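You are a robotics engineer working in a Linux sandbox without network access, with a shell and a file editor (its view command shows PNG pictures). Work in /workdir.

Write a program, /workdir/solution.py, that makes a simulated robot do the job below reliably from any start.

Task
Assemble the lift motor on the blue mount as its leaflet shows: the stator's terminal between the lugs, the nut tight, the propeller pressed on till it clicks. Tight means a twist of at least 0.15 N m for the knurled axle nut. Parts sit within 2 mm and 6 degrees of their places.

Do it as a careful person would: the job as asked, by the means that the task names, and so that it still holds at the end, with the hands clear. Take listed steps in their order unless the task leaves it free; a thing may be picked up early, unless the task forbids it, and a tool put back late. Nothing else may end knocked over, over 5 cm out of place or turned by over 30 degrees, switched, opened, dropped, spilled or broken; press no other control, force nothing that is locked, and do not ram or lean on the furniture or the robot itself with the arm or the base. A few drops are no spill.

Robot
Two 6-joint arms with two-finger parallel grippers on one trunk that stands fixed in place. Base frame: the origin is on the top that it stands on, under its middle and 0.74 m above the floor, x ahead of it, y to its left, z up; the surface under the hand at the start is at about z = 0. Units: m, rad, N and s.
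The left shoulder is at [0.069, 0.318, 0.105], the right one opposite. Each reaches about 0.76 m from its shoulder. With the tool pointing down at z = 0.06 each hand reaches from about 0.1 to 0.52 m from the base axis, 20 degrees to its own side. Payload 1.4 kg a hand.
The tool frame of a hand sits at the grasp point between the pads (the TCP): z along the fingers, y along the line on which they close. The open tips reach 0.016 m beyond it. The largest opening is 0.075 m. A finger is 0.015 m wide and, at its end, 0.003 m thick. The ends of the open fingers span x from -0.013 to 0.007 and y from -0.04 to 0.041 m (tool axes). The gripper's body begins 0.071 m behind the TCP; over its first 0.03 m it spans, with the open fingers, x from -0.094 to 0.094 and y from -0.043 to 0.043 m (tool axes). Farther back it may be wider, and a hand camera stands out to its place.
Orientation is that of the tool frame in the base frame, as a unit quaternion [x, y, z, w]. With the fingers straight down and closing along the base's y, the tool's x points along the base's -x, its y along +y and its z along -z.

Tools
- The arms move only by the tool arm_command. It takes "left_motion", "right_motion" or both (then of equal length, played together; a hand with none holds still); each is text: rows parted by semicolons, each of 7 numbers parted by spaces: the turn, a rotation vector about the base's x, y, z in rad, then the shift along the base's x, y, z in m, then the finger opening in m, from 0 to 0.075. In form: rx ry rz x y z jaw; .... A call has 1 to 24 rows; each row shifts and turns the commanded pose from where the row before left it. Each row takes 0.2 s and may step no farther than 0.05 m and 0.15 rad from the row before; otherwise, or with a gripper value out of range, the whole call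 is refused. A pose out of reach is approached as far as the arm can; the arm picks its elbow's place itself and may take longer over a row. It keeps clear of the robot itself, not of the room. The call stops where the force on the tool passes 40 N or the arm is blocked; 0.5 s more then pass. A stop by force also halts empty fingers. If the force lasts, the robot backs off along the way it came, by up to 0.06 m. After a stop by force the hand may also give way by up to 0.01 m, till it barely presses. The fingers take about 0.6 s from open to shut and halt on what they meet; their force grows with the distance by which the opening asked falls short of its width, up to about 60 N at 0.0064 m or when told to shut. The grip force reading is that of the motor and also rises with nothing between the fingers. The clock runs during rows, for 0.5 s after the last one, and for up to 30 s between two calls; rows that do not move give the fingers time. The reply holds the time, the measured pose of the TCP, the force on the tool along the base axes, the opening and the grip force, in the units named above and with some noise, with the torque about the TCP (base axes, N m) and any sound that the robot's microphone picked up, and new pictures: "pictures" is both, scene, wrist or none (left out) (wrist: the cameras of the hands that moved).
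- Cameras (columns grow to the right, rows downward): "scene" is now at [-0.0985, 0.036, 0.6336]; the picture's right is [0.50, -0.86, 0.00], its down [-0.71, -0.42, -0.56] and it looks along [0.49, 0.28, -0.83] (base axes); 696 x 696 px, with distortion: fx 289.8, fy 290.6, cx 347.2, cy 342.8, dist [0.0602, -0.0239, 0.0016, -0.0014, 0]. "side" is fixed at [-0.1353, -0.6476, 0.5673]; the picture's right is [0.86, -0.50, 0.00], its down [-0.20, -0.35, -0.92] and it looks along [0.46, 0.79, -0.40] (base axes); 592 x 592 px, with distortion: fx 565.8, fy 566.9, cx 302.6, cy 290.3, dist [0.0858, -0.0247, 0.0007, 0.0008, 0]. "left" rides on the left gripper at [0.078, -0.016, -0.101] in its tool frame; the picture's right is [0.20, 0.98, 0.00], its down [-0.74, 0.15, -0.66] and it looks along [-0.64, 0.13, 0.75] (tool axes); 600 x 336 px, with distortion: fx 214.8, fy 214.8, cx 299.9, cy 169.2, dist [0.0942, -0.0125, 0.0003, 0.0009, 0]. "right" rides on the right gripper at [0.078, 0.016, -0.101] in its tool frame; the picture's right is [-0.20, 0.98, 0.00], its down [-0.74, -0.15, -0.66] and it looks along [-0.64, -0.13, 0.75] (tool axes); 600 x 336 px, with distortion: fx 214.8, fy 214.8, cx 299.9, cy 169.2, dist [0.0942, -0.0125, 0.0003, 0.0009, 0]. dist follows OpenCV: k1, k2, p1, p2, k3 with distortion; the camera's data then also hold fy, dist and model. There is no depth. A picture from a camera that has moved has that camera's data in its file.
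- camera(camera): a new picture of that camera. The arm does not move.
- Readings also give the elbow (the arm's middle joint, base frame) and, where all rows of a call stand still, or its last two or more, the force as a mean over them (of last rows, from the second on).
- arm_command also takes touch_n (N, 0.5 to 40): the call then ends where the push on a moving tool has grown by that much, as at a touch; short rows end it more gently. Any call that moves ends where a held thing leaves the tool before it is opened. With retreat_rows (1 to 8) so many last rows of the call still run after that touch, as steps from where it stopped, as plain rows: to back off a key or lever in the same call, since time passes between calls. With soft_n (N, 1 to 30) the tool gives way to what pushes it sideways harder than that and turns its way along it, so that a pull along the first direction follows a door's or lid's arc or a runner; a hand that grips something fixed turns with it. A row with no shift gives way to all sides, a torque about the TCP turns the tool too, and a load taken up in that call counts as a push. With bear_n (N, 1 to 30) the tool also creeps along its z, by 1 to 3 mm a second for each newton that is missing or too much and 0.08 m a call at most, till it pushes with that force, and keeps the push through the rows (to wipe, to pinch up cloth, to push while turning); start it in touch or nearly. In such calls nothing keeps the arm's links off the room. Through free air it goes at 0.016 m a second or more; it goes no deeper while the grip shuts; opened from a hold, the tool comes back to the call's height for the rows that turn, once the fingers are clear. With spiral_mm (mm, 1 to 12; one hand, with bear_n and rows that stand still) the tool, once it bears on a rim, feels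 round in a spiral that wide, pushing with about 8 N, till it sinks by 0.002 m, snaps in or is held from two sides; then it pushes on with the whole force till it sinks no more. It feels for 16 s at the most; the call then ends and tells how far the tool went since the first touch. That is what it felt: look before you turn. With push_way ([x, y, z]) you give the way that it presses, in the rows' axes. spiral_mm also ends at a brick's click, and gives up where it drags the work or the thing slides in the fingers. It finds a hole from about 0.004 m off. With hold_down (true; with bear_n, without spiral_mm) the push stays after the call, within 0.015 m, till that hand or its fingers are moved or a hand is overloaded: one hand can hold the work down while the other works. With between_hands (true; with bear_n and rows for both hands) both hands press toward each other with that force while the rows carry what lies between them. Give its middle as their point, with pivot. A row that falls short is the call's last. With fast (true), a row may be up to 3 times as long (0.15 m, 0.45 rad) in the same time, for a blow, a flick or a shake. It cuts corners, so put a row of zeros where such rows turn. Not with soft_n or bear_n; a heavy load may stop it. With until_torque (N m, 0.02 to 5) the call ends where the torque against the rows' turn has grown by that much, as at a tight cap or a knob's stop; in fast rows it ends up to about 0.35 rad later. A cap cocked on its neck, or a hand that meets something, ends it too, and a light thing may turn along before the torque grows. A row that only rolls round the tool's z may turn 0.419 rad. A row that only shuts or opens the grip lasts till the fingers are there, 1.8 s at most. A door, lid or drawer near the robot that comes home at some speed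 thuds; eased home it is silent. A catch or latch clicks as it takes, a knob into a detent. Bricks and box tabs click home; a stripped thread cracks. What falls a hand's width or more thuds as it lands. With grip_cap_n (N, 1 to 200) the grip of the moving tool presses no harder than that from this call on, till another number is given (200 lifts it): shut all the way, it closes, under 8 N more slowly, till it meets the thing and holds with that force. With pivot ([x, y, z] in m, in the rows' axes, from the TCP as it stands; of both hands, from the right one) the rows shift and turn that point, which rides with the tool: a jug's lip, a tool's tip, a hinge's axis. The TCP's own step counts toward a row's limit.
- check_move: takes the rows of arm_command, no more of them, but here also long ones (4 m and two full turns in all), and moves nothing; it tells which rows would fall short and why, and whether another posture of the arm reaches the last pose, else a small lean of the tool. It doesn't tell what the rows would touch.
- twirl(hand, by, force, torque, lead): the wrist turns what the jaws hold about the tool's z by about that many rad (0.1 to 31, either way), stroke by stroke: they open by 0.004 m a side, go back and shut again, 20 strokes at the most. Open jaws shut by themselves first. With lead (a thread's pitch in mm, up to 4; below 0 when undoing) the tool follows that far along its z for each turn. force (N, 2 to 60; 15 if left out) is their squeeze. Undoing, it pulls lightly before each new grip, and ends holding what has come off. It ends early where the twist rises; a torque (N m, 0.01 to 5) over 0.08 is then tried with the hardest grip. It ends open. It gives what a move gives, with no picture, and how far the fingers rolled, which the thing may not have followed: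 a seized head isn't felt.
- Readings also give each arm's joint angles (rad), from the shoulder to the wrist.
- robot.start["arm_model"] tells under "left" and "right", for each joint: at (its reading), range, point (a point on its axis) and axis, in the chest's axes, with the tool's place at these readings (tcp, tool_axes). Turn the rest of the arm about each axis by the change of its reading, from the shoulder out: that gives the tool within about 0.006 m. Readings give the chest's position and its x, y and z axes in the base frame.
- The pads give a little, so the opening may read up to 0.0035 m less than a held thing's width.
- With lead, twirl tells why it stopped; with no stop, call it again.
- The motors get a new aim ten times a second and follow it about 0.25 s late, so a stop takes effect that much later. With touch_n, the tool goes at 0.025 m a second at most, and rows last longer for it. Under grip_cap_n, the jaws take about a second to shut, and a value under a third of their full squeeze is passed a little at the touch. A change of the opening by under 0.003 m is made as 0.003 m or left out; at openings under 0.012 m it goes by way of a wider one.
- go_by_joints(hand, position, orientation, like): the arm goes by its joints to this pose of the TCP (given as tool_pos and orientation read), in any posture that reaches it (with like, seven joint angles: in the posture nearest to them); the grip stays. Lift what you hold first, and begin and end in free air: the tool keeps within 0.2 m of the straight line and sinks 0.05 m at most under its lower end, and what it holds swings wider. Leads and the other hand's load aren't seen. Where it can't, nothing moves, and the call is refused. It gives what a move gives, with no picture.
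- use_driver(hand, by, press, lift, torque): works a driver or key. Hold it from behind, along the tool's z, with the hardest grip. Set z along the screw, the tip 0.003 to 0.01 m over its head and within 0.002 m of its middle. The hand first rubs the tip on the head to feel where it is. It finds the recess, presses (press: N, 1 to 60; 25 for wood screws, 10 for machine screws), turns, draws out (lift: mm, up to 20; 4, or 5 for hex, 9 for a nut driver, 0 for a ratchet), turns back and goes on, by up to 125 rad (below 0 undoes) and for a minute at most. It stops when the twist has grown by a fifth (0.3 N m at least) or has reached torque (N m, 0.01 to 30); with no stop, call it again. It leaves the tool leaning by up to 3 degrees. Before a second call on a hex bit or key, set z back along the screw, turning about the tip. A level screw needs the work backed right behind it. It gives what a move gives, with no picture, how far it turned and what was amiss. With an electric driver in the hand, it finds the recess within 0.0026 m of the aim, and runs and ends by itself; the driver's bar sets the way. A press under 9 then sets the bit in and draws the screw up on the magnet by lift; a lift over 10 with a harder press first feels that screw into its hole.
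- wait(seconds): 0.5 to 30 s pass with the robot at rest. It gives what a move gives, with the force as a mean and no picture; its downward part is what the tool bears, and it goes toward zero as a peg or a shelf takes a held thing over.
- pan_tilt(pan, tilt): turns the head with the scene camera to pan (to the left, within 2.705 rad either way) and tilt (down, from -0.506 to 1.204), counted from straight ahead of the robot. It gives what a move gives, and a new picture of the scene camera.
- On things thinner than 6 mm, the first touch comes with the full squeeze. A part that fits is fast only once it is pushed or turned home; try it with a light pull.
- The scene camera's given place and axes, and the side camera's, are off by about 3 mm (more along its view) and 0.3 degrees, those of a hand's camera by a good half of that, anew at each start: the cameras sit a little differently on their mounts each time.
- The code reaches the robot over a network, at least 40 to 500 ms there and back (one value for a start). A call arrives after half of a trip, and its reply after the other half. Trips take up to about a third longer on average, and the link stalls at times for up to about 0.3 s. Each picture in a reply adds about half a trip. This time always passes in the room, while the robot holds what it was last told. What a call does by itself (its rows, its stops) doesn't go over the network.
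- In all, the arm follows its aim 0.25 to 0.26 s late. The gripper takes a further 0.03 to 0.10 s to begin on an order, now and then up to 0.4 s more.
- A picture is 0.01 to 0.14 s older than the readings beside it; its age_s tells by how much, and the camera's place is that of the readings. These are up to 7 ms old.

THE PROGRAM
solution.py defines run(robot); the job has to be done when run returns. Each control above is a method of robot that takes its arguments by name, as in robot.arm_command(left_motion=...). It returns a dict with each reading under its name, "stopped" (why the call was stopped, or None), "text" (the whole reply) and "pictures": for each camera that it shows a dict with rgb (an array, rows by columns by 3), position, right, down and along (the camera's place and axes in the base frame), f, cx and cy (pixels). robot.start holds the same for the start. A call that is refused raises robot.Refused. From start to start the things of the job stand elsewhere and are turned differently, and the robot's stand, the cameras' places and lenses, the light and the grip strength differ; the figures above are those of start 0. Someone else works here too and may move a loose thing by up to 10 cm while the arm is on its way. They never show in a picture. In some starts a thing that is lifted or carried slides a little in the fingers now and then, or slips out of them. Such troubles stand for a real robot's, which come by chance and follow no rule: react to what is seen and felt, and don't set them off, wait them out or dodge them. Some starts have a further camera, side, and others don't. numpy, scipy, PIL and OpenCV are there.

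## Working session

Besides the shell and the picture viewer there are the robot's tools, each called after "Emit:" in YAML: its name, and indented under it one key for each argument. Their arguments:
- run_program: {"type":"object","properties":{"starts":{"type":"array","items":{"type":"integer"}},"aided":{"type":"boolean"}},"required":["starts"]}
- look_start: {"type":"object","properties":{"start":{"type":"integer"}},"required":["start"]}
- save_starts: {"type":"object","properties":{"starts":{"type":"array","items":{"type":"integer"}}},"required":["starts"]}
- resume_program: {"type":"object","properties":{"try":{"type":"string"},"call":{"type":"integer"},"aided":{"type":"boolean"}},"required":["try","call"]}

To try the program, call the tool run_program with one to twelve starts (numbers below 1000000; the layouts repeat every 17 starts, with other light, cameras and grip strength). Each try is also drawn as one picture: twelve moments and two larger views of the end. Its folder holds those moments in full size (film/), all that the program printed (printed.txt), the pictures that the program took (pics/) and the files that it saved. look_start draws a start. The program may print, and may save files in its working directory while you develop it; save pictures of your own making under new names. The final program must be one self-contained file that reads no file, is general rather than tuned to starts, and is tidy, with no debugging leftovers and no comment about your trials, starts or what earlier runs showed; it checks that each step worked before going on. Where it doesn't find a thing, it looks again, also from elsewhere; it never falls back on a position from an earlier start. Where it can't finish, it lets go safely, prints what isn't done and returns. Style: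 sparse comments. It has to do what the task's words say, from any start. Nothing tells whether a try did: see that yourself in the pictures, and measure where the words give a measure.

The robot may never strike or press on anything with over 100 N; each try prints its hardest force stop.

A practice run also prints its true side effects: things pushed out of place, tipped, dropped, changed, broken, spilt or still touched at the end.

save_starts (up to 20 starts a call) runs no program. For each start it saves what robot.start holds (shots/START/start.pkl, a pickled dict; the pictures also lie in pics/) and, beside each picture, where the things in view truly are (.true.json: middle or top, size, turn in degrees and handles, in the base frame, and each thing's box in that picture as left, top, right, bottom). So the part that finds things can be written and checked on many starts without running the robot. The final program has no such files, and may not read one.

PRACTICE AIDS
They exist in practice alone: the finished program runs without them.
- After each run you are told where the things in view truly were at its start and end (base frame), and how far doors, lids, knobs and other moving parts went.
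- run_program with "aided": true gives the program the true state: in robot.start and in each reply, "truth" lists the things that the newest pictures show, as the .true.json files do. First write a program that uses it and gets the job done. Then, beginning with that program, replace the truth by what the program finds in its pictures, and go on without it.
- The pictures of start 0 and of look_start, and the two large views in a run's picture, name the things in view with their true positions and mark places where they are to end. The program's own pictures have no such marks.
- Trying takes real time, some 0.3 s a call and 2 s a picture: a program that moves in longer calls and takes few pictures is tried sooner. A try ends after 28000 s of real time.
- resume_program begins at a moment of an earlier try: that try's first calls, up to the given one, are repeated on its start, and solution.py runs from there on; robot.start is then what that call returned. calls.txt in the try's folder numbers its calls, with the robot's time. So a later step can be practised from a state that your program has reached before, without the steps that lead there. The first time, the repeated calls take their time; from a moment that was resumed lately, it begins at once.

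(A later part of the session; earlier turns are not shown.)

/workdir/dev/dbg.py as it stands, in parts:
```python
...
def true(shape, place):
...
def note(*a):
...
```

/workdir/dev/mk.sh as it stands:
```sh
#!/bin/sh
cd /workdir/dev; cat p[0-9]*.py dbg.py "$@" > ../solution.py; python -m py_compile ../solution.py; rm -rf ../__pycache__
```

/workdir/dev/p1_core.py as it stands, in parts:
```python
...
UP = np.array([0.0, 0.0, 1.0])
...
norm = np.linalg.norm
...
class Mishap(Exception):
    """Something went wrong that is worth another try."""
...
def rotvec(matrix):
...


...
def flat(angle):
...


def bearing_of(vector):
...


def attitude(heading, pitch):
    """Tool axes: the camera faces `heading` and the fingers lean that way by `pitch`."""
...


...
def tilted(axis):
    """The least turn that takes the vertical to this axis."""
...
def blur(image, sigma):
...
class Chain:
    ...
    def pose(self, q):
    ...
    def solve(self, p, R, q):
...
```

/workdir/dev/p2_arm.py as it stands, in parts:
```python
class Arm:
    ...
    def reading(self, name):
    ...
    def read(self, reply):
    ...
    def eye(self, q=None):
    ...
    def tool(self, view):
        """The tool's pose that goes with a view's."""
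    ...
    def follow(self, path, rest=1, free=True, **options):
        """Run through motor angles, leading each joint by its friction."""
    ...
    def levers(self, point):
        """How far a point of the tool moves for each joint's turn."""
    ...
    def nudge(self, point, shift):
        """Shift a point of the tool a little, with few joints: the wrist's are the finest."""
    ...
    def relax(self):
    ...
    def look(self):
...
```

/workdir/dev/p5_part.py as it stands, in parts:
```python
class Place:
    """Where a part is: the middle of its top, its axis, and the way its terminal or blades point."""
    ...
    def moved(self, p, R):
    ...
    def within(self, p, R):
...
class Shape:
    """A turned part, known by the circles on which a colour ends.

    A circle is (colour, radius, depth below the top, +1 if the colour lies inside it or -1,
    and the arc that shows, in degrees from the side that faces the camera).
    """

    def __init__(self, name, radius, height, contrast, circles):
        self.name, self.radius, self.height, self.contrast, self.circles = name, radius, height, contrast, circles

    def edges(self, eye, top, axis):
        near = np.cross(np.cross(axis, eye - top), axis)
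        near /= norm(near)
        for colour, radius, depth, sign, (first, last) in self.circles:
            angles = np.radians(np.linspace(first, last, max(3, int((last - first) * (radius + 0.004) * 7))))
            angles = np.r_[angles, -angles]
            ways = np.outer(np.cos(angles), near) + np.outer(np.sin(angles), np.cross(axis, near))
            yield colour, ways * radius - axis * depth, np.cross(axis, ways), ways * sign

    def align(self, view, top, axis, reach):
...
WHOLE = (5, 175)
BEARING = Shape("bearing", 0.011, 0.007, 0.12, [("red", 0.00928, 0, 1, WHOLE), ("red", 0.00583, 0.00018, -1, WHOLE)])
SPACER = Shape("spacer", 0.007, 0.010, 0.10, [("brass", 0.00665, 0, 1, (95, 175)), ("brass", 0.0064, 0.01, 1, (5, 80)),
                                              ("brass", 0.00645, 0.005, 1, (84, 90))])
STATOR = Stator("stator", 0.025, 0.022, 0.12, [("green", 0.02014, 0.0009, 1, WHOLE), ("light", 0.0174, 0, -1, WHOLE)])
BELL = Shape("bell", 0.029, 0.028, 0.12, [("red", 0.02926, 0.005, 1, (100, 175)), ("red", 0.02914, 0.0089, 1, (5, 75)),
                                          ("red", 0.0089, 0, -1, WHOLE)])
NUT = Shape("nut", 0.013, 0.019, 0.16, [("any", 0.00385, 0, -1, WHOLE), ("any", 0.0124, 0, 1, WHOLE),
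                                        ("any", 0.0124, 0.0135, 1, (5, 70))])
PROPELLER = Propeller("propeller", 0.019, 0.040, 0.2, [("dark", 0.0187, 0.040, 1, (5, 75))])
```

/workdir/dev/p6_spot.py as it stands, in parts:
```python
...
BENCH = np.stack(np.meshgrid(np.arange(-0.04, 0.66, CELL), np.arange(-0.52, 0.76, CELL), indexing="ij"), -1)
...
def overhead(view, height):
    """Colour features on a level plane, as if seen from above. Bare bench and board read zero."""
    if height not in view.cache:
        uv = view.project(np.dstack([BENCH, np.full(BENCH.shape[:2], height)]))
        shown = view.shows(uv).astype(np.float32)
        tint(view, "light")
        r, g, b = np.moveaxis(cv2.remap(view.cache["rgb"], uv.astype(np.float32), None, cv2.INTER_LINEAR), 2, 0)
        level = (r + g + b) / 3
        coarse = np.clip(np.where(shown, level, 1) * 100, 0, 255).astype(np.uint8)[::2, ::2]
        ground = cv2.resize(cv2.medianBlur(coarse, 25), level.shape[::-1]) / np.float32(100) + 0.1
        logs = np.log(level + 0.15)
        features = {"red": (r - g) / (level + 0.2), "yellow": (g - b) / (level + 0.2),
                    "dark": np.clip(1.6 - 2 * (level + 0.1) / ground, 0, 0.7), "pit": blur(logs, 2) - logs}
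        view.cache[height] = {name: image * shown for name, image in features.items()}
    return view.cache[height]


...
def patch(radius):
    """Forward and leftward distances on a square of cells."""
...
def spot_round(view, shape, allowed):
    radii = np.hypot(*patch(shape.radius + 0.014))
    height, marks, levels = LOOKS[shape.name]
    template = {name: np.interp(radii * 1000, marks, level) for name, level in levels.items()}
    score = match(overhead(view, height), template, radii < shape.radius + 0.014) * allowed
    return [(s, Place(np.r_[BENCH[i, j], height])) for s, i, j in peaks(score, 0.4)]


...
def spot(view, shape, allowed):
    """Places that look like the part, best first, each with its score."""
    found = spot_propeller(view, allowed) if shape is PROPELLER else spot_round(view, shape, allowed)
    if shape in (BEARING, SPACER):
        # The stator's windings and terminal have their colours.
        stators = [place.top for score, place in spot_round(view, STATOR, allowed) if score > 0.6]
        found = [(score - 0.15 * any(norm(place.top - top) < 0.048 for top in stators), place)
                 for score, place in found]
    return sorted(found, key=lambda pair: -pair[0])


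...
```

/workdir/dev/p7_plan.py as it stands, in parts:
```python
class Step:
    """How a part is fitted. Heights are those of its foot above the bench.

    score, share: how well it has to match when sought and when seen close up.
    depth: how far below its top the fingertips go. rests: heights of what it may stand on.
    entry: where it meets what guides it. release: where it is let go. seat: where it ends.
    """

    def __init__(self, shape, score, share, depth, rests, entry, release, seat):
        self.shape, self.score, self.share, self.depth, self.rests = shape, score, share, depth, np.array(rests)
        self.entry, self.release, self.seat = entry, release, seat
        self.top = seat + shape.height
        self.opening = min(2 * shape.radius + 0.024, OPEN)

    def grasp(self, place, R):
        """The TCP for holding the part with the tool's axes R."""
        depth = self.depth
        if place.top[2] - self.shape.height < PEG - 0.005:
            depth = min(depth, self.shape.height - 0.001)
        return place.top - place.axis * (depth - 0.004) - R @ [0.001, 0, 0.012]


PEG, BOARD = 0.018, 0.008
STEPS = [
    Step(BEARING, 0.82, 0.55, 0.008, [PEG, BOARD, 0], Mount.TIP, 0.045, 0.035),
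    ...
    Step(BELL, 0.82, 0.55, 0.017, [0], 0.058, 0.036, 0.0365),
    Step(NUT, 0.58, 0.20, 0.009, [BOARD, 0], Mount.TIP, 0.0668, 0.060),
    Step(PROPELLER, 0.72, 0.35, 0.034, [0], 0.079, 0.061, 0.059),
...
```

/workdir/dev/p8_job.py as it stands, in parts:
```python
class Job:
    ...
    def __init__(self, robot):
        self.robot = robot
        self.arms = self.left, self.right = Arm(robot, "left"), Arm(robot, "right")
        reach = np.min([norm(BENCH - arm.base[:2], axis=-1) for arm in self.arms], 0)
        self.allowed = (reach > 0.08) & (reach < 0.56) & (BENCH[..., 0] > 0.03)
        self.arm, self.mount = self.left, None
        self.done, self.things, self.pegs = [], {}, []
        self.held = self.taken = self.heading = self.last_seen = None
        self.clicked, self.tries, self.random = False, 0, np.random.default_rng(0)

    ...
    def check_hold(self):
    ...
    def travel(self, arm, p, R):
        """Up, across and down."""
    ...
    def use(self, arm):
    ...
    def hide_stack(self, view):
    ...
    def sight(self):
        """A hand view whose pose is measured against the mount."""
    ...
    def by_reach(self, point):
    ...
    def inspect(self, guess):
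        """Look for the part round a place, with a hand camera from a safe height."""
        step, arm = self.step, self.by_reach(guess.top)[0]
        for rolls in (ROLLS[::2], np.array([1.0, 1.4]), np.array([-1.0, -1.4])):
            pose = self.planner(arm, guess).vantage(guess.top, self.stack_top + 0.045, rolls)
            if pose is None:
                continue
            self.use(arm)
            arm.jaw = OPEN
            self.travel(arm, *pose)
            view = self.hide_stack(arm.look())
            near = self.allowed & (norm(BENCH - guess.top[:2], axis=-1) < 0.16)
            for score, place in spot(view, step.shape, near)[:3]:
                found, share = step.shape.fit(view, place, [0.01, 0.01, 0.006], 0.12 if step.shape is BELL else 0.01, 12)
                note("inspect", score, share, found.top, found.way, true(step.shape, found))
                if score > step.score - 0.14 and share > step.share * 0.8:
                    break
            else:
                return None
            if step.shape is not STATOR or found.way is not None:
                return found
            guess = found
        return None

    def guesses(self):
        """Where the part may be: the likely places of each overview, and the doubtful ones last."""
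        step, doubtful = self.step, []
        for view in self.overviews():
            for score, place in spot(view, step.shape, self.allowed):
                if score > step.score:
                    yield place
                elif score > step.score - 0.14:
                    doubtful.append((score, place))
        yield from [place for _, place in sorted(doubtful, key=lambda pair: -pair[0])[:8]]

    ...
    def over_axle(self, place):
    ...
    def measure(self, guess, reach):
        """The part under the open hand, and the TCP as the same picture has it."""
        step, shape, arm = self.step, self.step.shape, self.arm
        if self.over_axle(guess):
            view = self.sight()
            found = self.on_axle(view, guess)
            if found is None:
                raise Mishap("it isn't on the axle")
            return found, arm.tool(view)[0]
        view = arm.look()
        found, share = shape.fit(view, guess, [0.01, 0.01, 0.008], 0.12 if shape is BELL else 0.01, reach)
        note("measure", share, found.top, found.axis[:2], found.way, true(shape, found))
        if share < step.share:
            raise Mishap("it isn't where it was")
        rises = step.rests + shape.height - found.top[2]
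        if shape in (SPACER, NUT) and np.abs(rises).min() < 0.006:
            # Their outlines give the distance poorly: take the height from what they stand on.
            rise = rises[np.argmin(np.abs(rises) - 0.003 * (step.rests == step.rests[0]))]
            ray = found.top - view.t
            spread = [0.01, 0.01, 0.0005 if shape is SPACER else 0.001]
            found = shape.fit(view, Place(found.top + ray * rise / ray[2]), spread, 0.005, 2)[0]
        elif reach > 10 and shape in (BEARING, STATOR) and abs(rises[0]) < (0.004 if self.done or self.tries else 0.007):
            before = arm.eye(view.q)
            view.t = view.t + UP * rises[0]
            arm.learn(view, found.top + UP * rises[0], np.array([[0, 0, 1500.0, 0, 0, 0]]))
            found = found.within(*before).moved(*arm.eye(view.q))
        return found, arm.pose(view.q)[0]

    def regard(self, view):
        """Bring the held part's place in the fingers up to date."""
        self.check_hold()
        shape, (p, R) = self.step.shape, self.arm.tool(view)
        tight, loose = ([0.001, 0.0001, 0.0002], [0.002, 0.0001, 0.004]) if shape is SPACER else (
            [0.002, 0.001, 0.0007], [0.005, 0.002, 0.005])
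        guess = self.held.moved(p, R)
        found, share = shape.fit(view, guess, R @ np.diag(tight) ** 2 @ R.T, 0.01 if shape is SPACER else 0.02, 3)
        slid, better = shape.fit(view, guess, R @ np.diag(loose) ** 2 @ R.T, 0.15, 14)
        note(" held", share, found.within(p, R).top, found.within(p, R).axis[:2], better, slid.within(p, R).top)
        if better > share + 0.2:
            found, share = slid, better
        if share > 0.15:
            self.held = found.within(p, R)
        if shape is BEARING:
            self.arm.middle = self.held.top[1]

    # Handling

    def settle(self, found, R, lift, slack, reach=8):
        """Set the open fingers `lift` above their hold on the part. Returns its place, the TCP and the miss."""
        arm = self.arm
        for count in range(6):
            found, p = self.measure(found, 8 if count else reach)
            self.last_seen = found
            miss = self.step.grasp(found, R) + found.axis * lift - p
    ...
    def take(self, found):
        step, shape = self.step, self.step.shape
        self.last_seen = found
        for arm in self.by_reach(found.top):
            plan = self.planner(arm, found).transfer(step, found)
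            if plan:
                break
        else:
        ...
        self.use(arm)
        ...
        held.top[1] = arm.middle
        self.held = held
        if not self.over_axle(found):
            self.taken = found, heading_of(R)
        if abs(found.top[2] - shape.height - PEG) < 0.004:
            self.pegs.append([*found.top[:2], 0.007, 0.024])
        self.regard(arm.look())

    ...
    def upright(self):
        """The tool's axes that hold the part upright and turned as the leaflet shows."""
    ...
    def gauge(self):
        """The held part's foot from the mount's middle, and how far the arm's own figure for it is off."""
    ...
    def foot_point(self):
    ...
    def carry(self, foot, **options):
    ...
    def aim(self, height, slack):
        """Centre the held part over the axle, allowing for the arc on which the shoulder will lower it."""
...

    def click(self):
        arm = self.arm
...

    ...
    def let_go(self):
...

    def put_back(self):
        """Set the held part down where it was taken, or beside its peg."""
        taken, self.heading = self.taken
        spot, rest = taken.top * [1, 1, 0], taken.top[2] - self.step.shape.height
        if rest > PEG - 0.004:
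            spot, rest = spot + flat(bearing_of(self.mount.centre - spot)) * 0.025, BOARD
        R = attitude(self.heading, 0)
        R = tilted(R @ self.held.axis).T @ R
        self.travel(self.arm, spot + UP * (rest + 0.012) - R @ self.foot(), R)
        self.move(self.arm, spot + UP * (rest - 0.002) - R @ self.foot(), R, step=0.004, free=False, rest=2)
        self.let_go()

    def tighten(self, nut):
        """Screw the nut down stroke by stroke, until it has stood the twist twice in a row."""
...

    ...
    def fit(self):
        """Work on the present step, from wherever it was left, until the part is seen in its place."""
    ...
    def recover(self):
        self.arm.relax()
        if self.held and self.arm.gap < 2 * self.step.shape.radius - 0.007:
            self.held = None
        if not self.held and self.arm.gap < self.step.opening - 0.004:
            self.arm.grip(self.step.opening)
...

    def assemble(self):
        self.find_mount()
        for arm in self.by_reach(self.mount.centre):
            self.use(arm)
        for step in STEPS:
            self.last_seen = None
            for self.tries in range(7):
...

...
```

```bash
cd /workdir/dev; python - <<'E'
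import re
def sub(f,a,b,n=1):
    s=open(f).read(); assert s.count(a)>=1,(f,a); assert n==0 or s.count(a)==n,(f,a,s.count(a)); open(f,'w').write(s.replace(a,b))
f='p8_job.py'
s=open(f).read()
a=s.index("        view = arm.look()\n        found, share = shape.fit(view, guess, [0.01, 0.01, 0.008]"); b=s.index("    def regard")
s=s[:a]+'''        view = arm.look()
        found, share = shape.fit(view, guess, [0.01, 0.01, 0.0003 if shape is NUT else 0.008], shape.tilt, reach)
        note("measure", share, found.top, found.axis[:2], found.way, true(shape, found))
        if share < step.share:
            raise Mishap("it isn't where it was")
        return found, arm.pose(view.q)[0]

'''+s[b:]
a=s.index("    def regard"); b=s.index("    # Handling")
s=s[:a]+'''    def regard(self, view):
        """Bring the held part's place in the fingers up to date."""
        self.check_hold()
        shape, (p, R) = self.step.shape, self.arm.tool(view)
        guess, fits = self.held.moved(p, R), []
        spreads = ([0.002, 0.001, 0.0007], [0.005, 0.002, 0.005])
        if shape.plain:
            spreads = ([0.001, 0.0002 if shape is SPACER else 0.001, 0.0001], [0.001, 0.0005, 0.005])
        for spread, tilt, reach in zip(spreads, (0.01 if shape.plain else 0.02, 0.15), (3, 14)):
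            fits.append(shape.fit(view, guess, R @ np.diag(spread) ** 2 @ R.T, tilt, reach))
        slid = fits[1][1] > fits[0][1] + 0.2 and norm(fits[1][0].top - fits[0][0].top) > 0.0015
        note(" held", fits[0][1], fits[0][0].within(p, R).top, fits[0][0].within(p, R).axis[:2], fits[1][1], fits[1][0].within(p, R).top, "SLID" * int(slid))
        found, share = fits[int(slid)]
        if share > 0.15:
            self.held = found.within(p, R)
            self.unsure |= shape.plain and slid
        if shape is BEARING:
            self.arm.middle = self.held.top[1]

'''+s[b:]
a=s.index("    def aim"); b=s.index("    def click")
s=s[:a]+'''    def aim(self, height, slack, aside=0.0):
        """Bring the held part over the axle, allowing for the arc on which the shoulder will lower it."""
        arm, fine = self.arm, slack < 0.001
        for count in range(9):
            foot, error = self.gauge()
            miss = UP * height + arm.pose()[1][:, 1] * aside - foot
            miss[2] *= not -0.0055 < miss[2] < 0.0045
            arc = arm.levers(self.foot_point())[:, 1]
            miss += fine * (arc / arc[2] - UP) * (foot[2] + miss[2] - self.step.entry)
            askew = norm(rotvec(self.upright() @ arm.pose()[1].T) * [1, 1, 1.7 * (self.held.way is not None)])
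            if fine and askew > 0.06 and count < 3 or norm(miss[:2]) > 0.006 or abs(miss[2]) > 0.01:
                self.carry(foot + miss - error, step=0.01)
            elif norm(miss) > slack * (1 + count / 10):
                arm.nudge(self.foot_point(), miss)
            else:
                return error
        raise Mishap("it doesn't come to rest over the axle")

    def sink(self, level, depth):
        """Lower the held part by the shoulder alone, till it is `depth` below `level` or stands on something."""
        arm = self.arm
        start, height = arm.q, self.foot_point()[2]
        for target in level - np.arange(0.003, depth + 0.012, 0.004):
            goal = arm.q.copy()
            goal[1] = start[1] + (target - height) / arm.levers(self.foot_point())[2, 1]
            arm.follow(np.linspace(arm.q, goal, 3)[1:], free=False)
            note(" enter", self.foot_point() - self.mount.centre - UP * level, arm.reading("ft_force") / 1000)
            if not level - depth < self.foot_point()[2] < target + 0.009:
                return

    def enter(self, error):
        """Lower the part onto its guide. Tells whether that took it."""
        step, arm, start = self.step, self.arm, self.arm.q
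        enough = 0.012 if self.unsure else min(0.006, 0.7 * (step.entry - step.release))
        self.sink(step.entry - error[2], enough)
        depth = step.entry - self.gauge()[0][2]
        if depth > enough * 0.7:
            if not self.unsure:
                return True
        elif step.shape.plain or self.tries:
            # It stands on the axle's end, which tells how far from the camera it really is.
            ray = self.held.top - arm.lens_t - arm.lens_shift
            self.held.top += ray * (depth - 0.0007) / (arm.pose()[1] @ ray)[2]
        self.unsure = False
        arm.follow([start], rest=2, free=False)
        return False

    def place(self):
        step, arm = self.step, self.arm
        R, clear, arm.heard = self.upright(), self.stack_top + 0.016, ""
        self.travel(arm, self.mount.centre + UP * clear - R @ self.foot(), R)
        error = self.gauge()[1]
        for count in range(5):
            if self.unsure:
                self.enter(self.aim(step.entry + 0.013, 0.0015, aside=0.004))
            elif not count and step.entry < self.stack_top:
                error = self.aim(clear, 0.003)
            if not count:
                self.carry(UP * (step.entry + 0.0075) - error, step=0.008)
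            error = self.aim(step.entry + 0.007, 0.0007)
            if not self.unsure and self.enter(error):
                break
        else:
            raise Mishap("it doesn't go onto the axle")
        for extra in (0, 0.005, 0.01):
            if self.foot_point()[2] + error[2] < step.release + 0.002:
                break
            self.carry(UP * (step.release - extra) - error, step=0.006, free=False)
            note(" lower", self.foot_point() + error - self.mount.centre, arm.reading("ft_force") / 1000)
        if step.shape is PROPELLER:
            self.click()
        self.let_go()

'''+s[b:]
a=s.index("    def put_back"); b=s.index("    def tighten")
s=s[:a]+'''    def put_back(self):
        """Set the held part down where it was taken, or beside its peg."""
        taken, self.heading = self.taken
        foot = taken.top - UP * self.step.shape.height
        if self.step.shape in (BEARING, SPACER):
            foot += flat(bearing_of(self.mount.centre - foot)) * 0.025
        R = attitude(self.heading, 0)
        R = tilted(R @ self.held.axis).T @ R
        self.travel(self.arm, foot + UP * 0.008 - R @ self.foot(), R)
        self.sink(foot[2], 0.02)
        self.let_go()

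'''+s[b:]
open(f,'w').write(s)
sub(f,"        self.clicked, self.tries, self.random = False, 0, np.random.default_rng(0)","        self.clicked = self.unsure = False\n        self.tries, self.random = 0, np.random.default_rng(0)")
sub(f,"        self.held = held\n","        self.held, self.unsure = held, shape.plain and not self.over_axle(found)\n")
sub(f,"        if abs(found.top[2] - shape.height - PEG) < 0.004:\n            self.pegs","        if shape in (BEARING, SPACER):\n            self.pegs")
sub(f,"0.12 if step.shape is BELL else 0.01, 12)","step.shape.tilt, 12)")
sub(f,"if score > step.score - 0.14 and share > step.share * 0.8:","if score > step.score - 0.1 and share > step.share * 0.8:")
sub(f,"""            if step.shape is not STATOR or found.way is not None:
                return found
""","""            if step.shape is NUT:
                return self.triangulate(view, found)
            if step.shape is not STATOR or found.way is not None:
                return found
""")
sub(f,"    def guesses(self):",'''    def triangulate(self, view, found):
        """The nut's outline hardly tells its distance: roll the wrist and cross the lines of sight."""
        arm, lines = self.arm, [(view.t, found.top)]
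        for roll in (0.8, -0.8):
            q = np.r_[view.q[:5], np.clip(view.q[5] + roll, -1.9, 1.9)]
            arm.follow(np.linspace(arm.q, q, 13)[1:], rest=2)
            other = self.hide_stack(arm.look())
            seen, share = NUT.fit(other, found, [0.01, 0.01, 0.003], NUT.tilt, 14)
            if share > self.step.share * 0.8:
                lines.append((other.t, seen.top))
        if len(lines) < 2:
            return None
        across = [np.eye(3) - np.outer(top - eye, top - eye) / norm(top - eye) ** 2 for eye, top in lines]
        top = np.linalg.solve(sum(across), sum(part @ eye for part, (eye, _) in zip(across, lines)))
        note("tri", len(lines), top)
        return Place(top) if norm(top - found.top) < 0.022 else None

    def guesses(self):''')
sub(f,"""        self.arm.relax()
        if self.held and self.arm.gap < 2 * self.step.shape.radius - 0.007:
            self.held = None
""","""        self.arm.relax()
        with suppress(Mishap):
            self.check_hold()
""")
sub(f,"""        for arm in self.by_reach(self.mount.centre):
            self.use(arm)
""","""        for arm in self.by_reach(self.mount.centre):
            with suppress(Mishap):
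                self.use(arm)
""")
f='p7_plan.py'
s=open(f).read()
s=s.replace(" rests: heights of what it may stand on.","").replace("depth, rests, entry","depth, entry").replace("self.depth, self.rests = shape, score, share, depth, np.array(rests)","self.depth = shape, score, share, depth")
s=re.sub(r" \[(PEG, )?(BOARD, )?0\],","",s).replace("PEG, BOARD = 0.018, 0.008\n","").replace("< PEG - 0.005:","< 0.013:").replace("0.58, 0.20,","0.58, 0.35,")
open(f,'w').write(s)
f='p5_part.py'
sub(f,'''the camera).
    """

    def __init__(self, name, radius, height, contrast, circles):
        self.name, self.radius, self.height, self.contrast, self.circles = name, radius, height, contrast, circles
''','''the camera).
    tilt: how far it may lean where it lies. plain: its outline is too weak to tell its distance.
    """

    def __init__(self, name, radius, height, contrast, circles, tilt=0.01, plain=False):
        self.name, self.radius, self.height, self.contrast, self.circles = name, radius, height, contrast, circles
        self.tilt, self.plain = tilt, plain
''')
sub(f,"(84, 90))])","(84, 90))], plain=True)")
sub(f,'("red", 0.0089, 0, -1, WHOLE)])','("red", 0.0089, 0, -1, WHOLE)], tilt=0.12)')
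sub(f,'0.0135, 1, (5, 70))])','0.0135, 1, (5, 70))], plain=True)')
f='p6_spot.py'
sub(f,'''"pit": blur(logs, 2) - logs}''','''"pit": blur(logs, 2) - logs,
                    "hole": cv2.erode(logs, np.uint8(np.abs(np.hypot(*patch(0.01)) - 0.0075) < 0.001)) - logs}''')
sub(f,'''    return [(s, Place(np.r_[BENCH[i, j], height]))''','''    if shape is NUT:
        score *= np.clip(0.5 + cv2.dilate(overhead(view, height)["hole"], np.ones((3, 3))), 0, 1)
    return [(s, Place(np.r_[BENCH[i, j], height]))''')
E
grep -n "PEG\|BOARD\|rests" p[0-9]*.py; sed -n 1,36p p7_plan.py; for r in 015_start1 015_start2 014_start0; do awk '/== nut 0/{f=1} /== prop/{f=0} f' ../runs/$r/notes.txt | grep " axle" | awk '{if($1!=p){printf "%s ",$3}; p=$1}'; echo; done; python /tmp/n3.py | cut -c1-70 | tail -22
```

```text
class Step:
    """How a part is fitted. Heights are those of its foot above the bench.

    score, share: how well it has to match when sought and when seen close up.
    depth: how far below its top the fingertips go.
    entry: where it meets what guides it. release: where it is let go. seat: where it ends.
    """

    def __init__(self, shape, score, share, depth, entry, release, seat):
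        self.shape, self.score, self.share, self.depth = shape, score, share, depth
        self.entry, self.release, self.seat = entry, release, seat
        self.top = seat + shape.height
        self.opening = min(2 * shape.radius + 0.024, OPEN)

    def grasp(self, place, R):
        """The TCP for holding the part with the tool's axes R."""
        depth = self.depth
        if place.top[2] - self.shape.height < 0.013:
            depth = min(depth, self.shape.height - 0.001)
        return place.top - place.axis * (depth - 0.004) - R @ [0.001, 0, 0.012]


STEPS = [
    Step(BEARING, 0.82, 0.55, 0.008, Mount.TIP, 0.045, 0.035),
    Step(SPACER, 0.78, 0.55, 0.010, Mount.TIP, 0.047, 0.042),
    Step(BEARING, 0.82, 0.55, 0.008, Mount.TIP, 0.054, 0.052),
    Step(STATOR, 0.60, 0.40, 0.013, 0.0365, 0.030, 0.030),
    Step(BELL, 0.82, 0.55, 0.017, 0.058, 0.036, 0.0365),
    Step(NUT, 0.58, 0.35, 0.009, Mount.TIP, 0.0668, 0.060),
    Step(PROPELLER, 0.72, 0.35, 0.034, 0.079, 0.061, 0.059),
]
PITCHES = (0.03, 0.15, 0.25, 0.35, 0.47)
ROLLS = np.linspace(-1.8, 1.8, 19)

it 0.286 0.557 0.529 0.571 0.657 0.557 0.643 0.614 0.514 0.571 0.571 0.571 0.514 0.600 0.600 0.529 0.486 0.471 0.629 0.529 0.586 0.514 0.600 0.443 0.529 0.443 0.414 0.486 0.443 
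0.514 0.529 0.571 0.586 0.629 0.586 0.629 0.614 0.586 0.557 0.557 0.529 0.600 0.529 0.643 0.586 0.514 0.529 0.571 0.457 0.543 0.557 0.614 
0.571 0.486 0.586 0.500 0.614 0.557 0.414 0.357 0.471 0.386 0.314 0.386 
016_start4 scene *0.80/1.67 0.53/0.55 0.46/0.86 0.44/0.48
016_start4 right *0.80/1.04
016_start5 scene 0.52/0.44
016_start5 scene *0.76/1.03
016_start5 left *0.69/0.94
016_start7 left 
016_start7 left 
016_start7 left 0.43/0.78
016_start7 left *0.48/0.92
016_start7 left 
016_start7 left 
016_start7 left *0.60/0.93
016_start7 scene 0.46/0.40
016_start7 left 
016_start7 left *0.76/1.31
015_start1 scene 
015_start1 scene *0.78/1.59
015_start1 right *0.74/0.98 0.41/0.69
015_start2 scene *0.73/1.30
015_start2 left *0.66/1.04 0.54/1.20 0.44/0.46
014_start0 scene *0.60/0.77 0.55/0.54
014_start0 left *0.68/1.04
```

```bash
cd /workdir/dev; python - <<'E'
s=open('p8_job.py').read()
a='''        if depth > enough * 0.7:
            if not self.unsure:
                return True
        elif step.shape.plain or self.tries:'''
b='''        if depth > enough * 0.7 and not self.unsure:
            return True
        if step.shape.plain or self.tries:'''
assert a in s; open('p8_job.py','w').write(s.replace(a,b))
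E
cat > final.sh <<'E'
#!/bin/sh
cd /workdir/dev; cat p[0-9]*.py | grep -vE '^\s*note\(|# debug$|view\.debug' > ../solution.py; python -m py_compile ../solution.py; rm -rf ../__pycache__; awk 'length>120{print FILENAME": "FNR" long"}' ../solution.py; wc -l ../solution.py
E
chmod +x final.sh; ./final.sh; ./mk.sh
```

```text
1507 ../solution.py
```

Emit:
run_program:
  starts: [4,5,7,10]
  aided: true

```text
start 4: the program ran to its end; ended at 932 s after 544 calls; force stops 0; side effects: none; picture: runs/017_start4/film.png
truly, at the start (base frame, m): ball bearing middle [0.259, -0.103, 0.022], turned 95.0 degrees; ball bearing middle [0.318, -0.097, 0.022], turned 95.0 degrees; brass bearing spacer middle [0.264, -0.158, 0.023], turned 95.0 degrees; copper-wound stator middle [0.359, -0.187, 0.019], turned 96.0 degrees; rotor bell middle [0.493, -0.141, 0.019], turned -3.0 degrees; knurled axle nut middle [0.42, -0.163, 0.018], turned 6.0 degrees; spinner propeller middle [0.427, 0.141, 0.02], turned -151.0 degrees; red motor arm middle [0.374, -0.37, 0.039], turned 90.0 degrees; white motor arm middle [0.43, -0.37, 0.039], turned 90.0 degrees; white motor arm middle [0.318, -0.37, 0.039], turned 90.0 degrees; arm board middle [0.397, -0.37, 0.009], turned -90.0 degrees; top plate middle [0.512, -0.37, 0.023], turned 0.0 degrees; red motor arm middle [0.262, -0.37, 0.039], turned 90.0 degrees; motor parts board middle [0.352, -0.139, 0.012], turned -85.0 degrees; lift motor leaflet middle [0.64, 0.038, 0.133], turned -90.0 degrees; quadcopter hub plate middle [0.375, -0.67, 0.024], turned -90.0 degrees
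truly, at the end (base frame, m): ball bearing middle [0.367, 0.05, 0.055], turned 103.0 degrees; ball bearing middle [0.367, 0.05, 0.038], turned 106.0 degrees; brass bearing spacer middle [0.367, 0.05, 0.047], turned 117.0 degrees; copper-wound stator middle [0.359, 0.05, 0.041], turned -90.0 degrees; rotor bell middle [0.367, 0.05, 0.051], turned 52.0 degrees; knurled axle nut middle [0.367, 0.05, 0.069], turned 68.0 degrees; spinner propeller middle [0.367, 0.05, 0.079], turned -94.0 degrees; white motor arm middle [0.318, -0.37, 0.039], turned 90.0 degrees; red motor arm middle [0.262, -0.37, 0.039], turned 90.0 degrees; red motor arm middle [0.374, -0.37, 0.039], turned 90.0 degrees; arm board middle [0.397, -0.37, 0.009], turned -90.0 degrees; white motor arm middle [0.43, -0.37, 0.039], turned 90.0 degrees; top plate middle [0.512, -0.37, 0.023], turned 0.0 degrees; motor parts board middle [0.353, -0.14, 0.012], turned -85.0 degrees; quadcopter hub plate middle [0.375, -0.67, 0.024], turned -90.0 degrees; red signal plug middle [-0.088, 0.311, 0.007], turned 0.0 degrees
The lift motor is assembled.
calls 543 clock [926.1] ["102 MISHAP it doesn't go onto the axle"]

start 5: the program ran to its end; ended at 664 s after 418 calls; force stops 0; side effects: none; picture: runs/017_start5/film.png
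truly, at the start (base frame, m): ball bearing middle [0.13, 0.178, 0.022], turned 75.0 degrees; ball bearing middle [0.188, 0.163, 0.022], turned 75.0 degrees; brass bearing spacer middle [0.116, 0.125, 0.023], turned 75.0 degrees; copper-wound stator middle [0.174, 0.083, 0.019], turned 160.0 degrees; rotor bell middle [0.322, 0.175, 0.019], turned 40.0 degrees; knurled axle nut middle [0.301, 0.056, 0.018], turned -24.0 degrees; spinner propeller middle [0.269, 0.403, 0.02], turned -119.0 degrees; lift motor leaflet middle [0.527, 0.217, 0.133], turned -91.0 degrees; quadcopter leaflet middle [0.546, -0.42, 0.133], turned -90.0 degrees; top plate middle [0.412, -0.12, 0.023], turned 0.0 degrees; quadcopter hub plate middle [0.275, -0.42, 0.024], turned -90.0 degrees; white motor arm middle [0.33, -0.12, 0.039], turned 90.0 degrees; arm board middle [0.297, -0.12, 0.009], turned -90.0 degrees; red motor arm middle [0.274, -0.12, 0.039], turned 90.0 degrees; white motor arm middle [0.218, -0.12, 0.039], turned 90.0 degrees; motor parts board middle [0.205, 0.111, 0.012], turned -105.0 degrees
truly, at the end (base frame, m): ball bearing middle [0.267, 0.3, 0.038], turned 75.0 degrees; ball bearing middle [0.267, 0.3, 0.055], turned 122.0 degrees; brass bearing spacer middle [0.267, 0.3, 0.047], turned 147.0 degrees; copper-wound stator middle [0.259, 0.3, 0.041], turned -90.0 degrees; rotor bell middle [0.266, 0.3, 0.051], turned 122.0 degrees; knurled axle nut middle [0.267, 0.3, 0.069], turned 22.0 degrees; spinner propeller middle [0.266, 0.3, 0.079], turned -91.0 degrees; quadcopter hub plate middle [0.275, -0.42, 0.024], turned -90.0 degrees; quadcopter leaflet middle [0.546, -0.42, 0.133], turned -90.0 degrees; arm board middle [0.297, -0.12, 0.009], turned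 -90.0 degrees; white motor arm middle [0.33, -0.12, 0.039], turned 90.0 degrees; flight controller middle [0.362, -0.665, 0.016], turned -90.0 degrees; red motor arm middle [0.274, -0.12, 0.039], turned 90.0 degrees; clip-in battery middle [0.422, -0.662, 0.021], turned -90.0 degrees; white motor arm middle [0.218, -0.12, 0.039], turned 90.0 degrees; top plate middle [0.412, -0.12, 0.023], turned 0.0 degrees
The lift motor is assembled.
calls 416 clock [659.5] ["414 MISHAP it isn't on the axle"]

start 7: the program ran to its end; ended at 692 s after 418 calls; force stops 0; side effects: none; picture: runs/017_start7/film.png
truly, at the start (base frame, m): ball bearing middle [0.192, 0.167, 0.022], turned 85.0 degrees; ball bearing middle [0.252, 0.162, 0.022], turned 85.0 degrees; brass bearing spacer middle [0.188, 0.112, 0.023], turned 85.0 degrees; copper-wound stator middle [0.263, 0.084, 0.019], turned -95.0 degrees; rotor bell middle [0.324, 0.237, 0.018], turned 147.0 degrees; knurled axle nut middle [0.375, 0.052, 0.018], turned 105.0 degrees; spinner propeller middle [0.225, 0.443, 0.02], turned -6.0 degrees; lift motor leaflet middle [0.565, 0.244, 0.133], turned -98.0 degrees; quadcopter hub plate middle [0.325, -0.42, 0.024], turned -90.0 degrees; white motor arm middle [0.38, -0.12, 0.039], turned 90.0 degrees; arm board middle [0.347, -0.12, 0.009], turned -90.0 degrees; top plate middle [0.462, -0.12, 0.023], turned 0.0 degrees; red motor arm middle [0.324, -0.12, 0.039], turned 90.0 degrees; quadcopter leaflet middle [0.596, -0.42, 0.133], turned -90.0 degrees; white motor arm middle [0.268, -0.12, 0.039], turned 90.0 degrees; motor parts board middle [0.278, 0.115, 0.012], turned -95.0 degrees
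truly, at the end (base frame, m): ball bearing middle [0.317, 0.3, 0.055], turned 121.0 degrees; ball bearing middle [0.317, 0.3, 0.038], turned 120.0 degrees; brass bearing spacer middle [0.317, 0.3, 0.047], turned 142.0 degrees; copper-wound stator middle [0.309, 0.3, 0.041], turned -90.0 degrees; rotor bell middle [0.316, 0.3, 0.051], turned -120.0 degrees; knurled axle nut middle [0.317, 0.3, 0.069], turned 129.0 degrees; spinner propeller middle [0.316, 0.3, 0.079], turned -93.0 degrees; quadcopter hub plate middle [0.325, -0.42, 0.024], turned -90.0 degrees; quadcopter leaflet middle [0.596, -0.42, 0.133], turned -90.0 degrees; arm board middle [0.347, -0.12, 0.009], turned -90.0 degrees; red motor arm middle [0.324, -0.12, 0.039], turned 90.0 degrees; white motor arm middle [0.268, -0.12, 0.039], turned 90.0 degrees; white motor arm middle [0.38, -0.12, 0.039], turned 90.0 degrees; red motor arm middle [0.212, -0.12, 0.039], turned 90.0 degrees; flight controller middle [0.412, -0.665, 0.016], turned -90.0 degrees; top plate middle [0.462, -0.12, 0.023], turned 0.0 degrees
The lift motor is assembled.
calls 417 clock [688.0] ["194 MISHAP it isn't where it was"]

start 10: the program ran to its end; ended at 214 s after 201 calls; force stops 0; side effects: none; picture: runs/017_start10/film.png
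truly, at the start (base frame, m): ball bearing middle [0.314, -0.105, 0.022], turned 91.0 degrees; ball bearing middle [0.374, -0.105, 0.022], turned 91.0 degrees; brass bearing spacer middle [0.314, -0.16, 0.023], turned 91.0 degrees; copper-wound stator middle [0.392, -0.182, 0.019], turned -89.0 degrees; rotor bell middle [0.101, -0.023, 0.014], turned 128.0 degrees; knurled axle nut middle [0.483, -0.158, 0.018], turned 80.0 degrees; spinner propeller middle [0.367, 0.176, 0.02], turned -15.0 degrees; red motor arm middle [0.374, -0.37, 0.039], turned 90.0 degrees; white motor arm middle [0.43, -0.37, 0.039], turned 90.0 degrees; white motor arm middle [0.318, -0.37, 0.039], turned 90.0 degrees; arm board middle [0.397, -0.37, 0.009], turned -90.0 degrees; top plate middle [0.512, -0.37, 0.023], turned 0.0 degrees; red motor arm middle [0.262, -0.37, 0.039], turned 90.0 degrees; motor parts board middle [0.404, -0.15, 0.012], turned -89.0 degrees; lift motor leaflet middle [0.646, 0.05, 0.133], turned -90.0 degrees; quadcopter hub plate middle [0.375, -0.67, 0.024], turned -90.0 degrees
truly, at the end (base frame, m): ball bearing middle [0.367, 0.05, 0.055], turned 104.0 degrees; ball bearing middle [0.367, 0.05, 0.038], turned 113.0 degrees; brass bearing spacer middle [0.367, 0.05, 0.047], turned 123.0 degrees; copper-wound stator middle [0.359, 0.05, 0.041], turned -90.0 degrees; rotor bell middle [0.367, 0.049, 0.051], turned 28.0 degrees; knurled axle nut middle [0.484, -0.158, 0.018], turned 80.0 degrees; spinner propeller middle [0.367, 0.176, 0.02], turned -15.0 degrees; white motor arm middle [0.318, -0.37, 0.039], turned 90.0 degrees; red motor arm middle [0.262, -0.37, 0.039], turned 90.0 degrees; red motor arm middle [0.374, -0.37, 0.039], turned 90.0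 degrees; arm board middle [0.397, -0.37, 0.009], turned -90.0 degrees; white motor arm middle [0.43, -0.37, 0.039], turned 90.0 degrees; top plate middle [0.512, -0.37, 0.023], turned 0.0 degrees; motor parts board middle [0.404, -0.149, 0.012], turned -90.0 degrees; quadcopter hub plate middle [0.375, -0.67, 0.024], turned -90.0 degrees; red signal plug middle [-0.088, 0.311, 0.007], turned 0.0 degrees
Not done: bell, nut, propeller (bell: the mount isn't in sight).
calls 200 clock [209.3] ["188 MISHAP the mount isn't in sight", "190 MISHAP the mount isn't in sight", "192 MISHAP the mount isn't in sight", "194 MISHAP the mount isn't in sight", "196 MISHAP the mount isn't in sight", "198 MISHAP the mount isn't in sight", "200 MISHAP the mount isn't in sight"]
```

```bash
cd /workdir; python dev/summ.py 017; awk '$1>=160 && $1<=190' runs/017_start10/notes.txt | grep -v held | cut -c1-140; echo; awk '$1>=186 && $1<=204' runs/017_start7/notes.txt | cut -c1-140; echo; awk '$1>=390' runs/017_start5/notes.txt | cut -c1-140
```

```text
017_start10 bear@19 r.25 i1 m6 f4 e2 | spac@54 r.25 i1 m2 f7 e5 | bear@88 r.25 i1 m4 f7 e3 | stat@125 r.25 i1 m2 f7 e2 | bell@157 r.47 i1 m2 f7 e2 !the mount isn't in sight | bell#1@188  i0 m0 f0 e0 !the mount isn't in sight | bell#2@190  i0 m0 f0 e0 !the mount isn't in sight | bell#3@192  i0 m0 f0 e0 !the mount isn't in sight | bell#4@194  i0 m0 f0 e0 !the mount isn't in sight | bell#5@196  i0 m0 f0 e0 !the mount isn't in sight | bell#6@198  i0 m0 f0 e0 !the mount isn't in sight
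017_start4 bear@19 r.25 i1 m3 f27 e19 !it doesn't go onto the axle | bear#1@102  i0 m0 f11 e6 | spac@134 r.25 i1 m3 f10 e6 | bear@178 r.25 i1 m4 f5 e4 | stat@213 r.25 i2 m3 f9 e2 | bell@255 r.35 i1 m5 f6 e3 | nut@294 r.25 i1 m42 f10 e5 s19 | prop@509 l.15 i1 m2 f5 e2
017_start5 bear@10 l.03 i1 m2 f5 e2 | spac@39 l.03 i1 m4 f8 e5 | bear@79 l.03 i1 m4 f4 e2 | stat@109 l.03 i1 m4 f8 e2 | bell@145 l.03 i1 m3 f6 e2 | nut@176 l.03 i1 m35 f9 e4 s19 | prop@373 l.03l.03 i1 m4 f7 e2 !it isn't on the axle | prop#1@414  i0 m0 f0 e0
017_start7 bear@14 l.03 i1 m5 f8 e2 | spac@54 l.03 i1 m3 f8 e5 | bear@92 l.03 i1 m4 f4 e3 | stat@123 l.03 i1 m2 f8 e2 | bell@155 l.03 i1 m3 f5 e2 | nut@184 l.03 i1 m0 f0 e0 !it isn't where it was | nut#1@194 l.03 i1 m28 f7 e5 s19 | prop@376 l.03 i1 m3 f5 e3
160 inspect 0.902 0.948 [102.9 -23.7 24.8] None T(101 -23 z0-28 t0 y128.0)
160 plan right 2.366 0.470 1.200 0.000
163 measure 0.625 [103.0 -22.6 27.3] [-6.0 4.6] None T(101 -23 z0-28 t0 y128.0)
163  miss [1.1 2.3 5.2]
165 measure 0.812 [102.6 -22.4 28.0] [6.6 4.0] None T(101 -23 z0-28 t0 y128.0)
165  miss [-0.5 0.8 1.2]
166 grip 0.057
171  foot 63 [-1.1 -1.7 83.6] [-1.8 13.7] T(365 48 z84-113 t1 y28.0)
172  foot 63 [-1.2 -1.7 83.7] [-2.3 14.8] T(365 48 z84-113 t1 y28.0)
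174  foot 64 [-3.2 -2.1 63.2] [10.8 12.0] T(363 48 z63-92 t1 y28.0)
176  foot 66 [-0.3 -1.5 63.2] [-1.3 10.1] T(366 48 z64-93 t0 y28.0)
178  foot 61 [0.1 -0.7 63.6] [0.4 9.2] T(366 49 z64-93 t0 y28.0)
180  foot 67 [-0.1 1.1 64.1] [-4.7 1.4] T(366 51 z64-93 t0 y29.0)
181  enter [1.4 0.6 -5.5] [-0.4 -0.9 0.1]
182  enter [1.6 0.5 -9.4] [-1.5 -1.3 -0.9]
183  foot 61 [0.3 -0.1 48.4] [23.1 29.6] T(367 50 z48-78 t1 y28.0)
184  lower [0.8 0.1 35.9] [4.2 2.9 1.3]
188 MISHAP the mount isn't in sight
188 == bell 1
190 MISHAP the mount isn't in sight
190 == bell 2

187 inspect 0.668 0.471 [374.4 52.7 27.8] None T(375 52 z8-27 t0 y105.0)
191 tri 3 [371.3 52.6 32.7]
191 plan left 0.311 0.030 -0.800 0.000
194 measure 0.100 [371.5 54.4 32.7] [-0.0 -0.0] None T(346 129 z8-27 t0 y87.0)
194 MISHAP it isn't where it was
194 == nut 1
199 inspect 0.484 0.371 [343.3 131.2 28.7] None T(346 129 z8-27 t0 y87.0)
203 tri 3 [342.0 130.5 32.8]
203 plan left 0.342 0.030 -0.200 0.000

393  held 0.476 [-0.4 0.4 -17.7] [-34.1 5.7] 0.476 [0.1 0.5 -17.9] 
393  foot 65 [-1.8 1.2 92.8] [2.3 -4.3] T(266 302 z89-132 t1 y-88.0)
395  held 0.405 [-0.4 0.4 -17.7] [-33.6 5.2] 0.465 [-0.2 0.6 -17.7] 
395  foot 65 [-1.4 0.2 82.9] [-0.5 5.5] T(267 301 z80-122 t1 y-90.0)
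397  held 0.333 [-0.4 0.4 -17.7] [-33.1 6.4] 0.442 [-0.0 0.6 -17.9] 
397  foot 65 [-0.1 -1.2 82.8] [-6.2 10.6] T(268 300 z80-122 t0 y-90.0)
399  held 0.452 [-0.3 0.4 -17.7] [-34.1 7.2] 0.535 [0.0 0.5 -17.9] 
399  foot 64 [1.5 0.9 82.8] [-11.5 -2.2] T(269 302 z80-121 t0 y-90.0)
401  held 0.405 [-0.3 0.5 -17.7] [-33.1 7.3] 0.429 [0.1 0.6 -17.8] 
401  foot 66 [-0.7 -0.1 83.0] [-3.3 4.6] T(267 301 z80-122 t0 y-90.0)
403  held 0.476 [-0.3 0.5 -17.8] [-33.4 8.3] 0.535 [-0.0 0.6 -17.9] 
403  foot 66 [0.1 0.6 83.0] [-5.2 3.7] T(268 301 z80-122 t0 y-90.0)
404  enter [-0.5 -1.0 -3.7] [-2.0 0.3 -0.9]
405  enter [-1.5 -1.6 -7.2] [-1.9 0.6 -0.8]
406  held 0.381 [-0.3 0.5 -17.7] [-32.5 8.1] 0.386 [-0.3 1.3 -17.4] 
406  foot 70 [-1.6 -0.1 71.3] [51.8 6.5] T(268 300 z60-118 t4 y-90.0)
407  lower [0.1 -0.4 63.0] [3.7 0.9 0.9]
408  press [-0.6 -1.5 61.3] [-0.6 0.5 15.7] snap
412 axle 0.161 [0.0 -0.0 99.7] [-998.9 47.3 -1.0] T(266 300 z59-99 t0 y-91.0)
412 axle 0.214 [0.1 -0.1 102.5] [-998.8 48.1 -3.5] T(266 300 z59-99 t0 y-91.0)
412 axle 0.086 [0.1 -0.0 117.1] [-1000.0 -0.7 -1.7] T(266 300 z59-99 t0 y-91.0)
412 plan left 0.261 0.030 0.462 0.509
414 axle 0.172 [-0.0 0.0 99.8] [-998.8 48.0 0.2] T(266 300 z59-99 t0 y-91.0)
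414 axle 0.117 [0.1 -0.1 110.3] [-999.8 19.9 -2.4] T(266 300 z59-99 t0 y-91.0)
414 axle 0.081 [0.0 -0.0 120.4] [-998.2 -59.6 -0.7] T(266 300 z59-99 t0 y-91.0)
414 MISHAP it isn't on the axle
414 == propeller 1
416 axle 0.293 [-0.1 0.1 99.0] [-998.8 48.4 2.3] T(266 300 z59-99 t0 y-91.0)
416 axle 0.050 [0.0 -0.0 106.0] [-999.3 37.0 -0.7] T(266 300 z59-99 t0 y-91.0)
416 axle 0.016 [0.0 -0.0 117.3] [-999.4 -35.3 -0.5] T(266 300 z59-99 t0 y-91.0)
```

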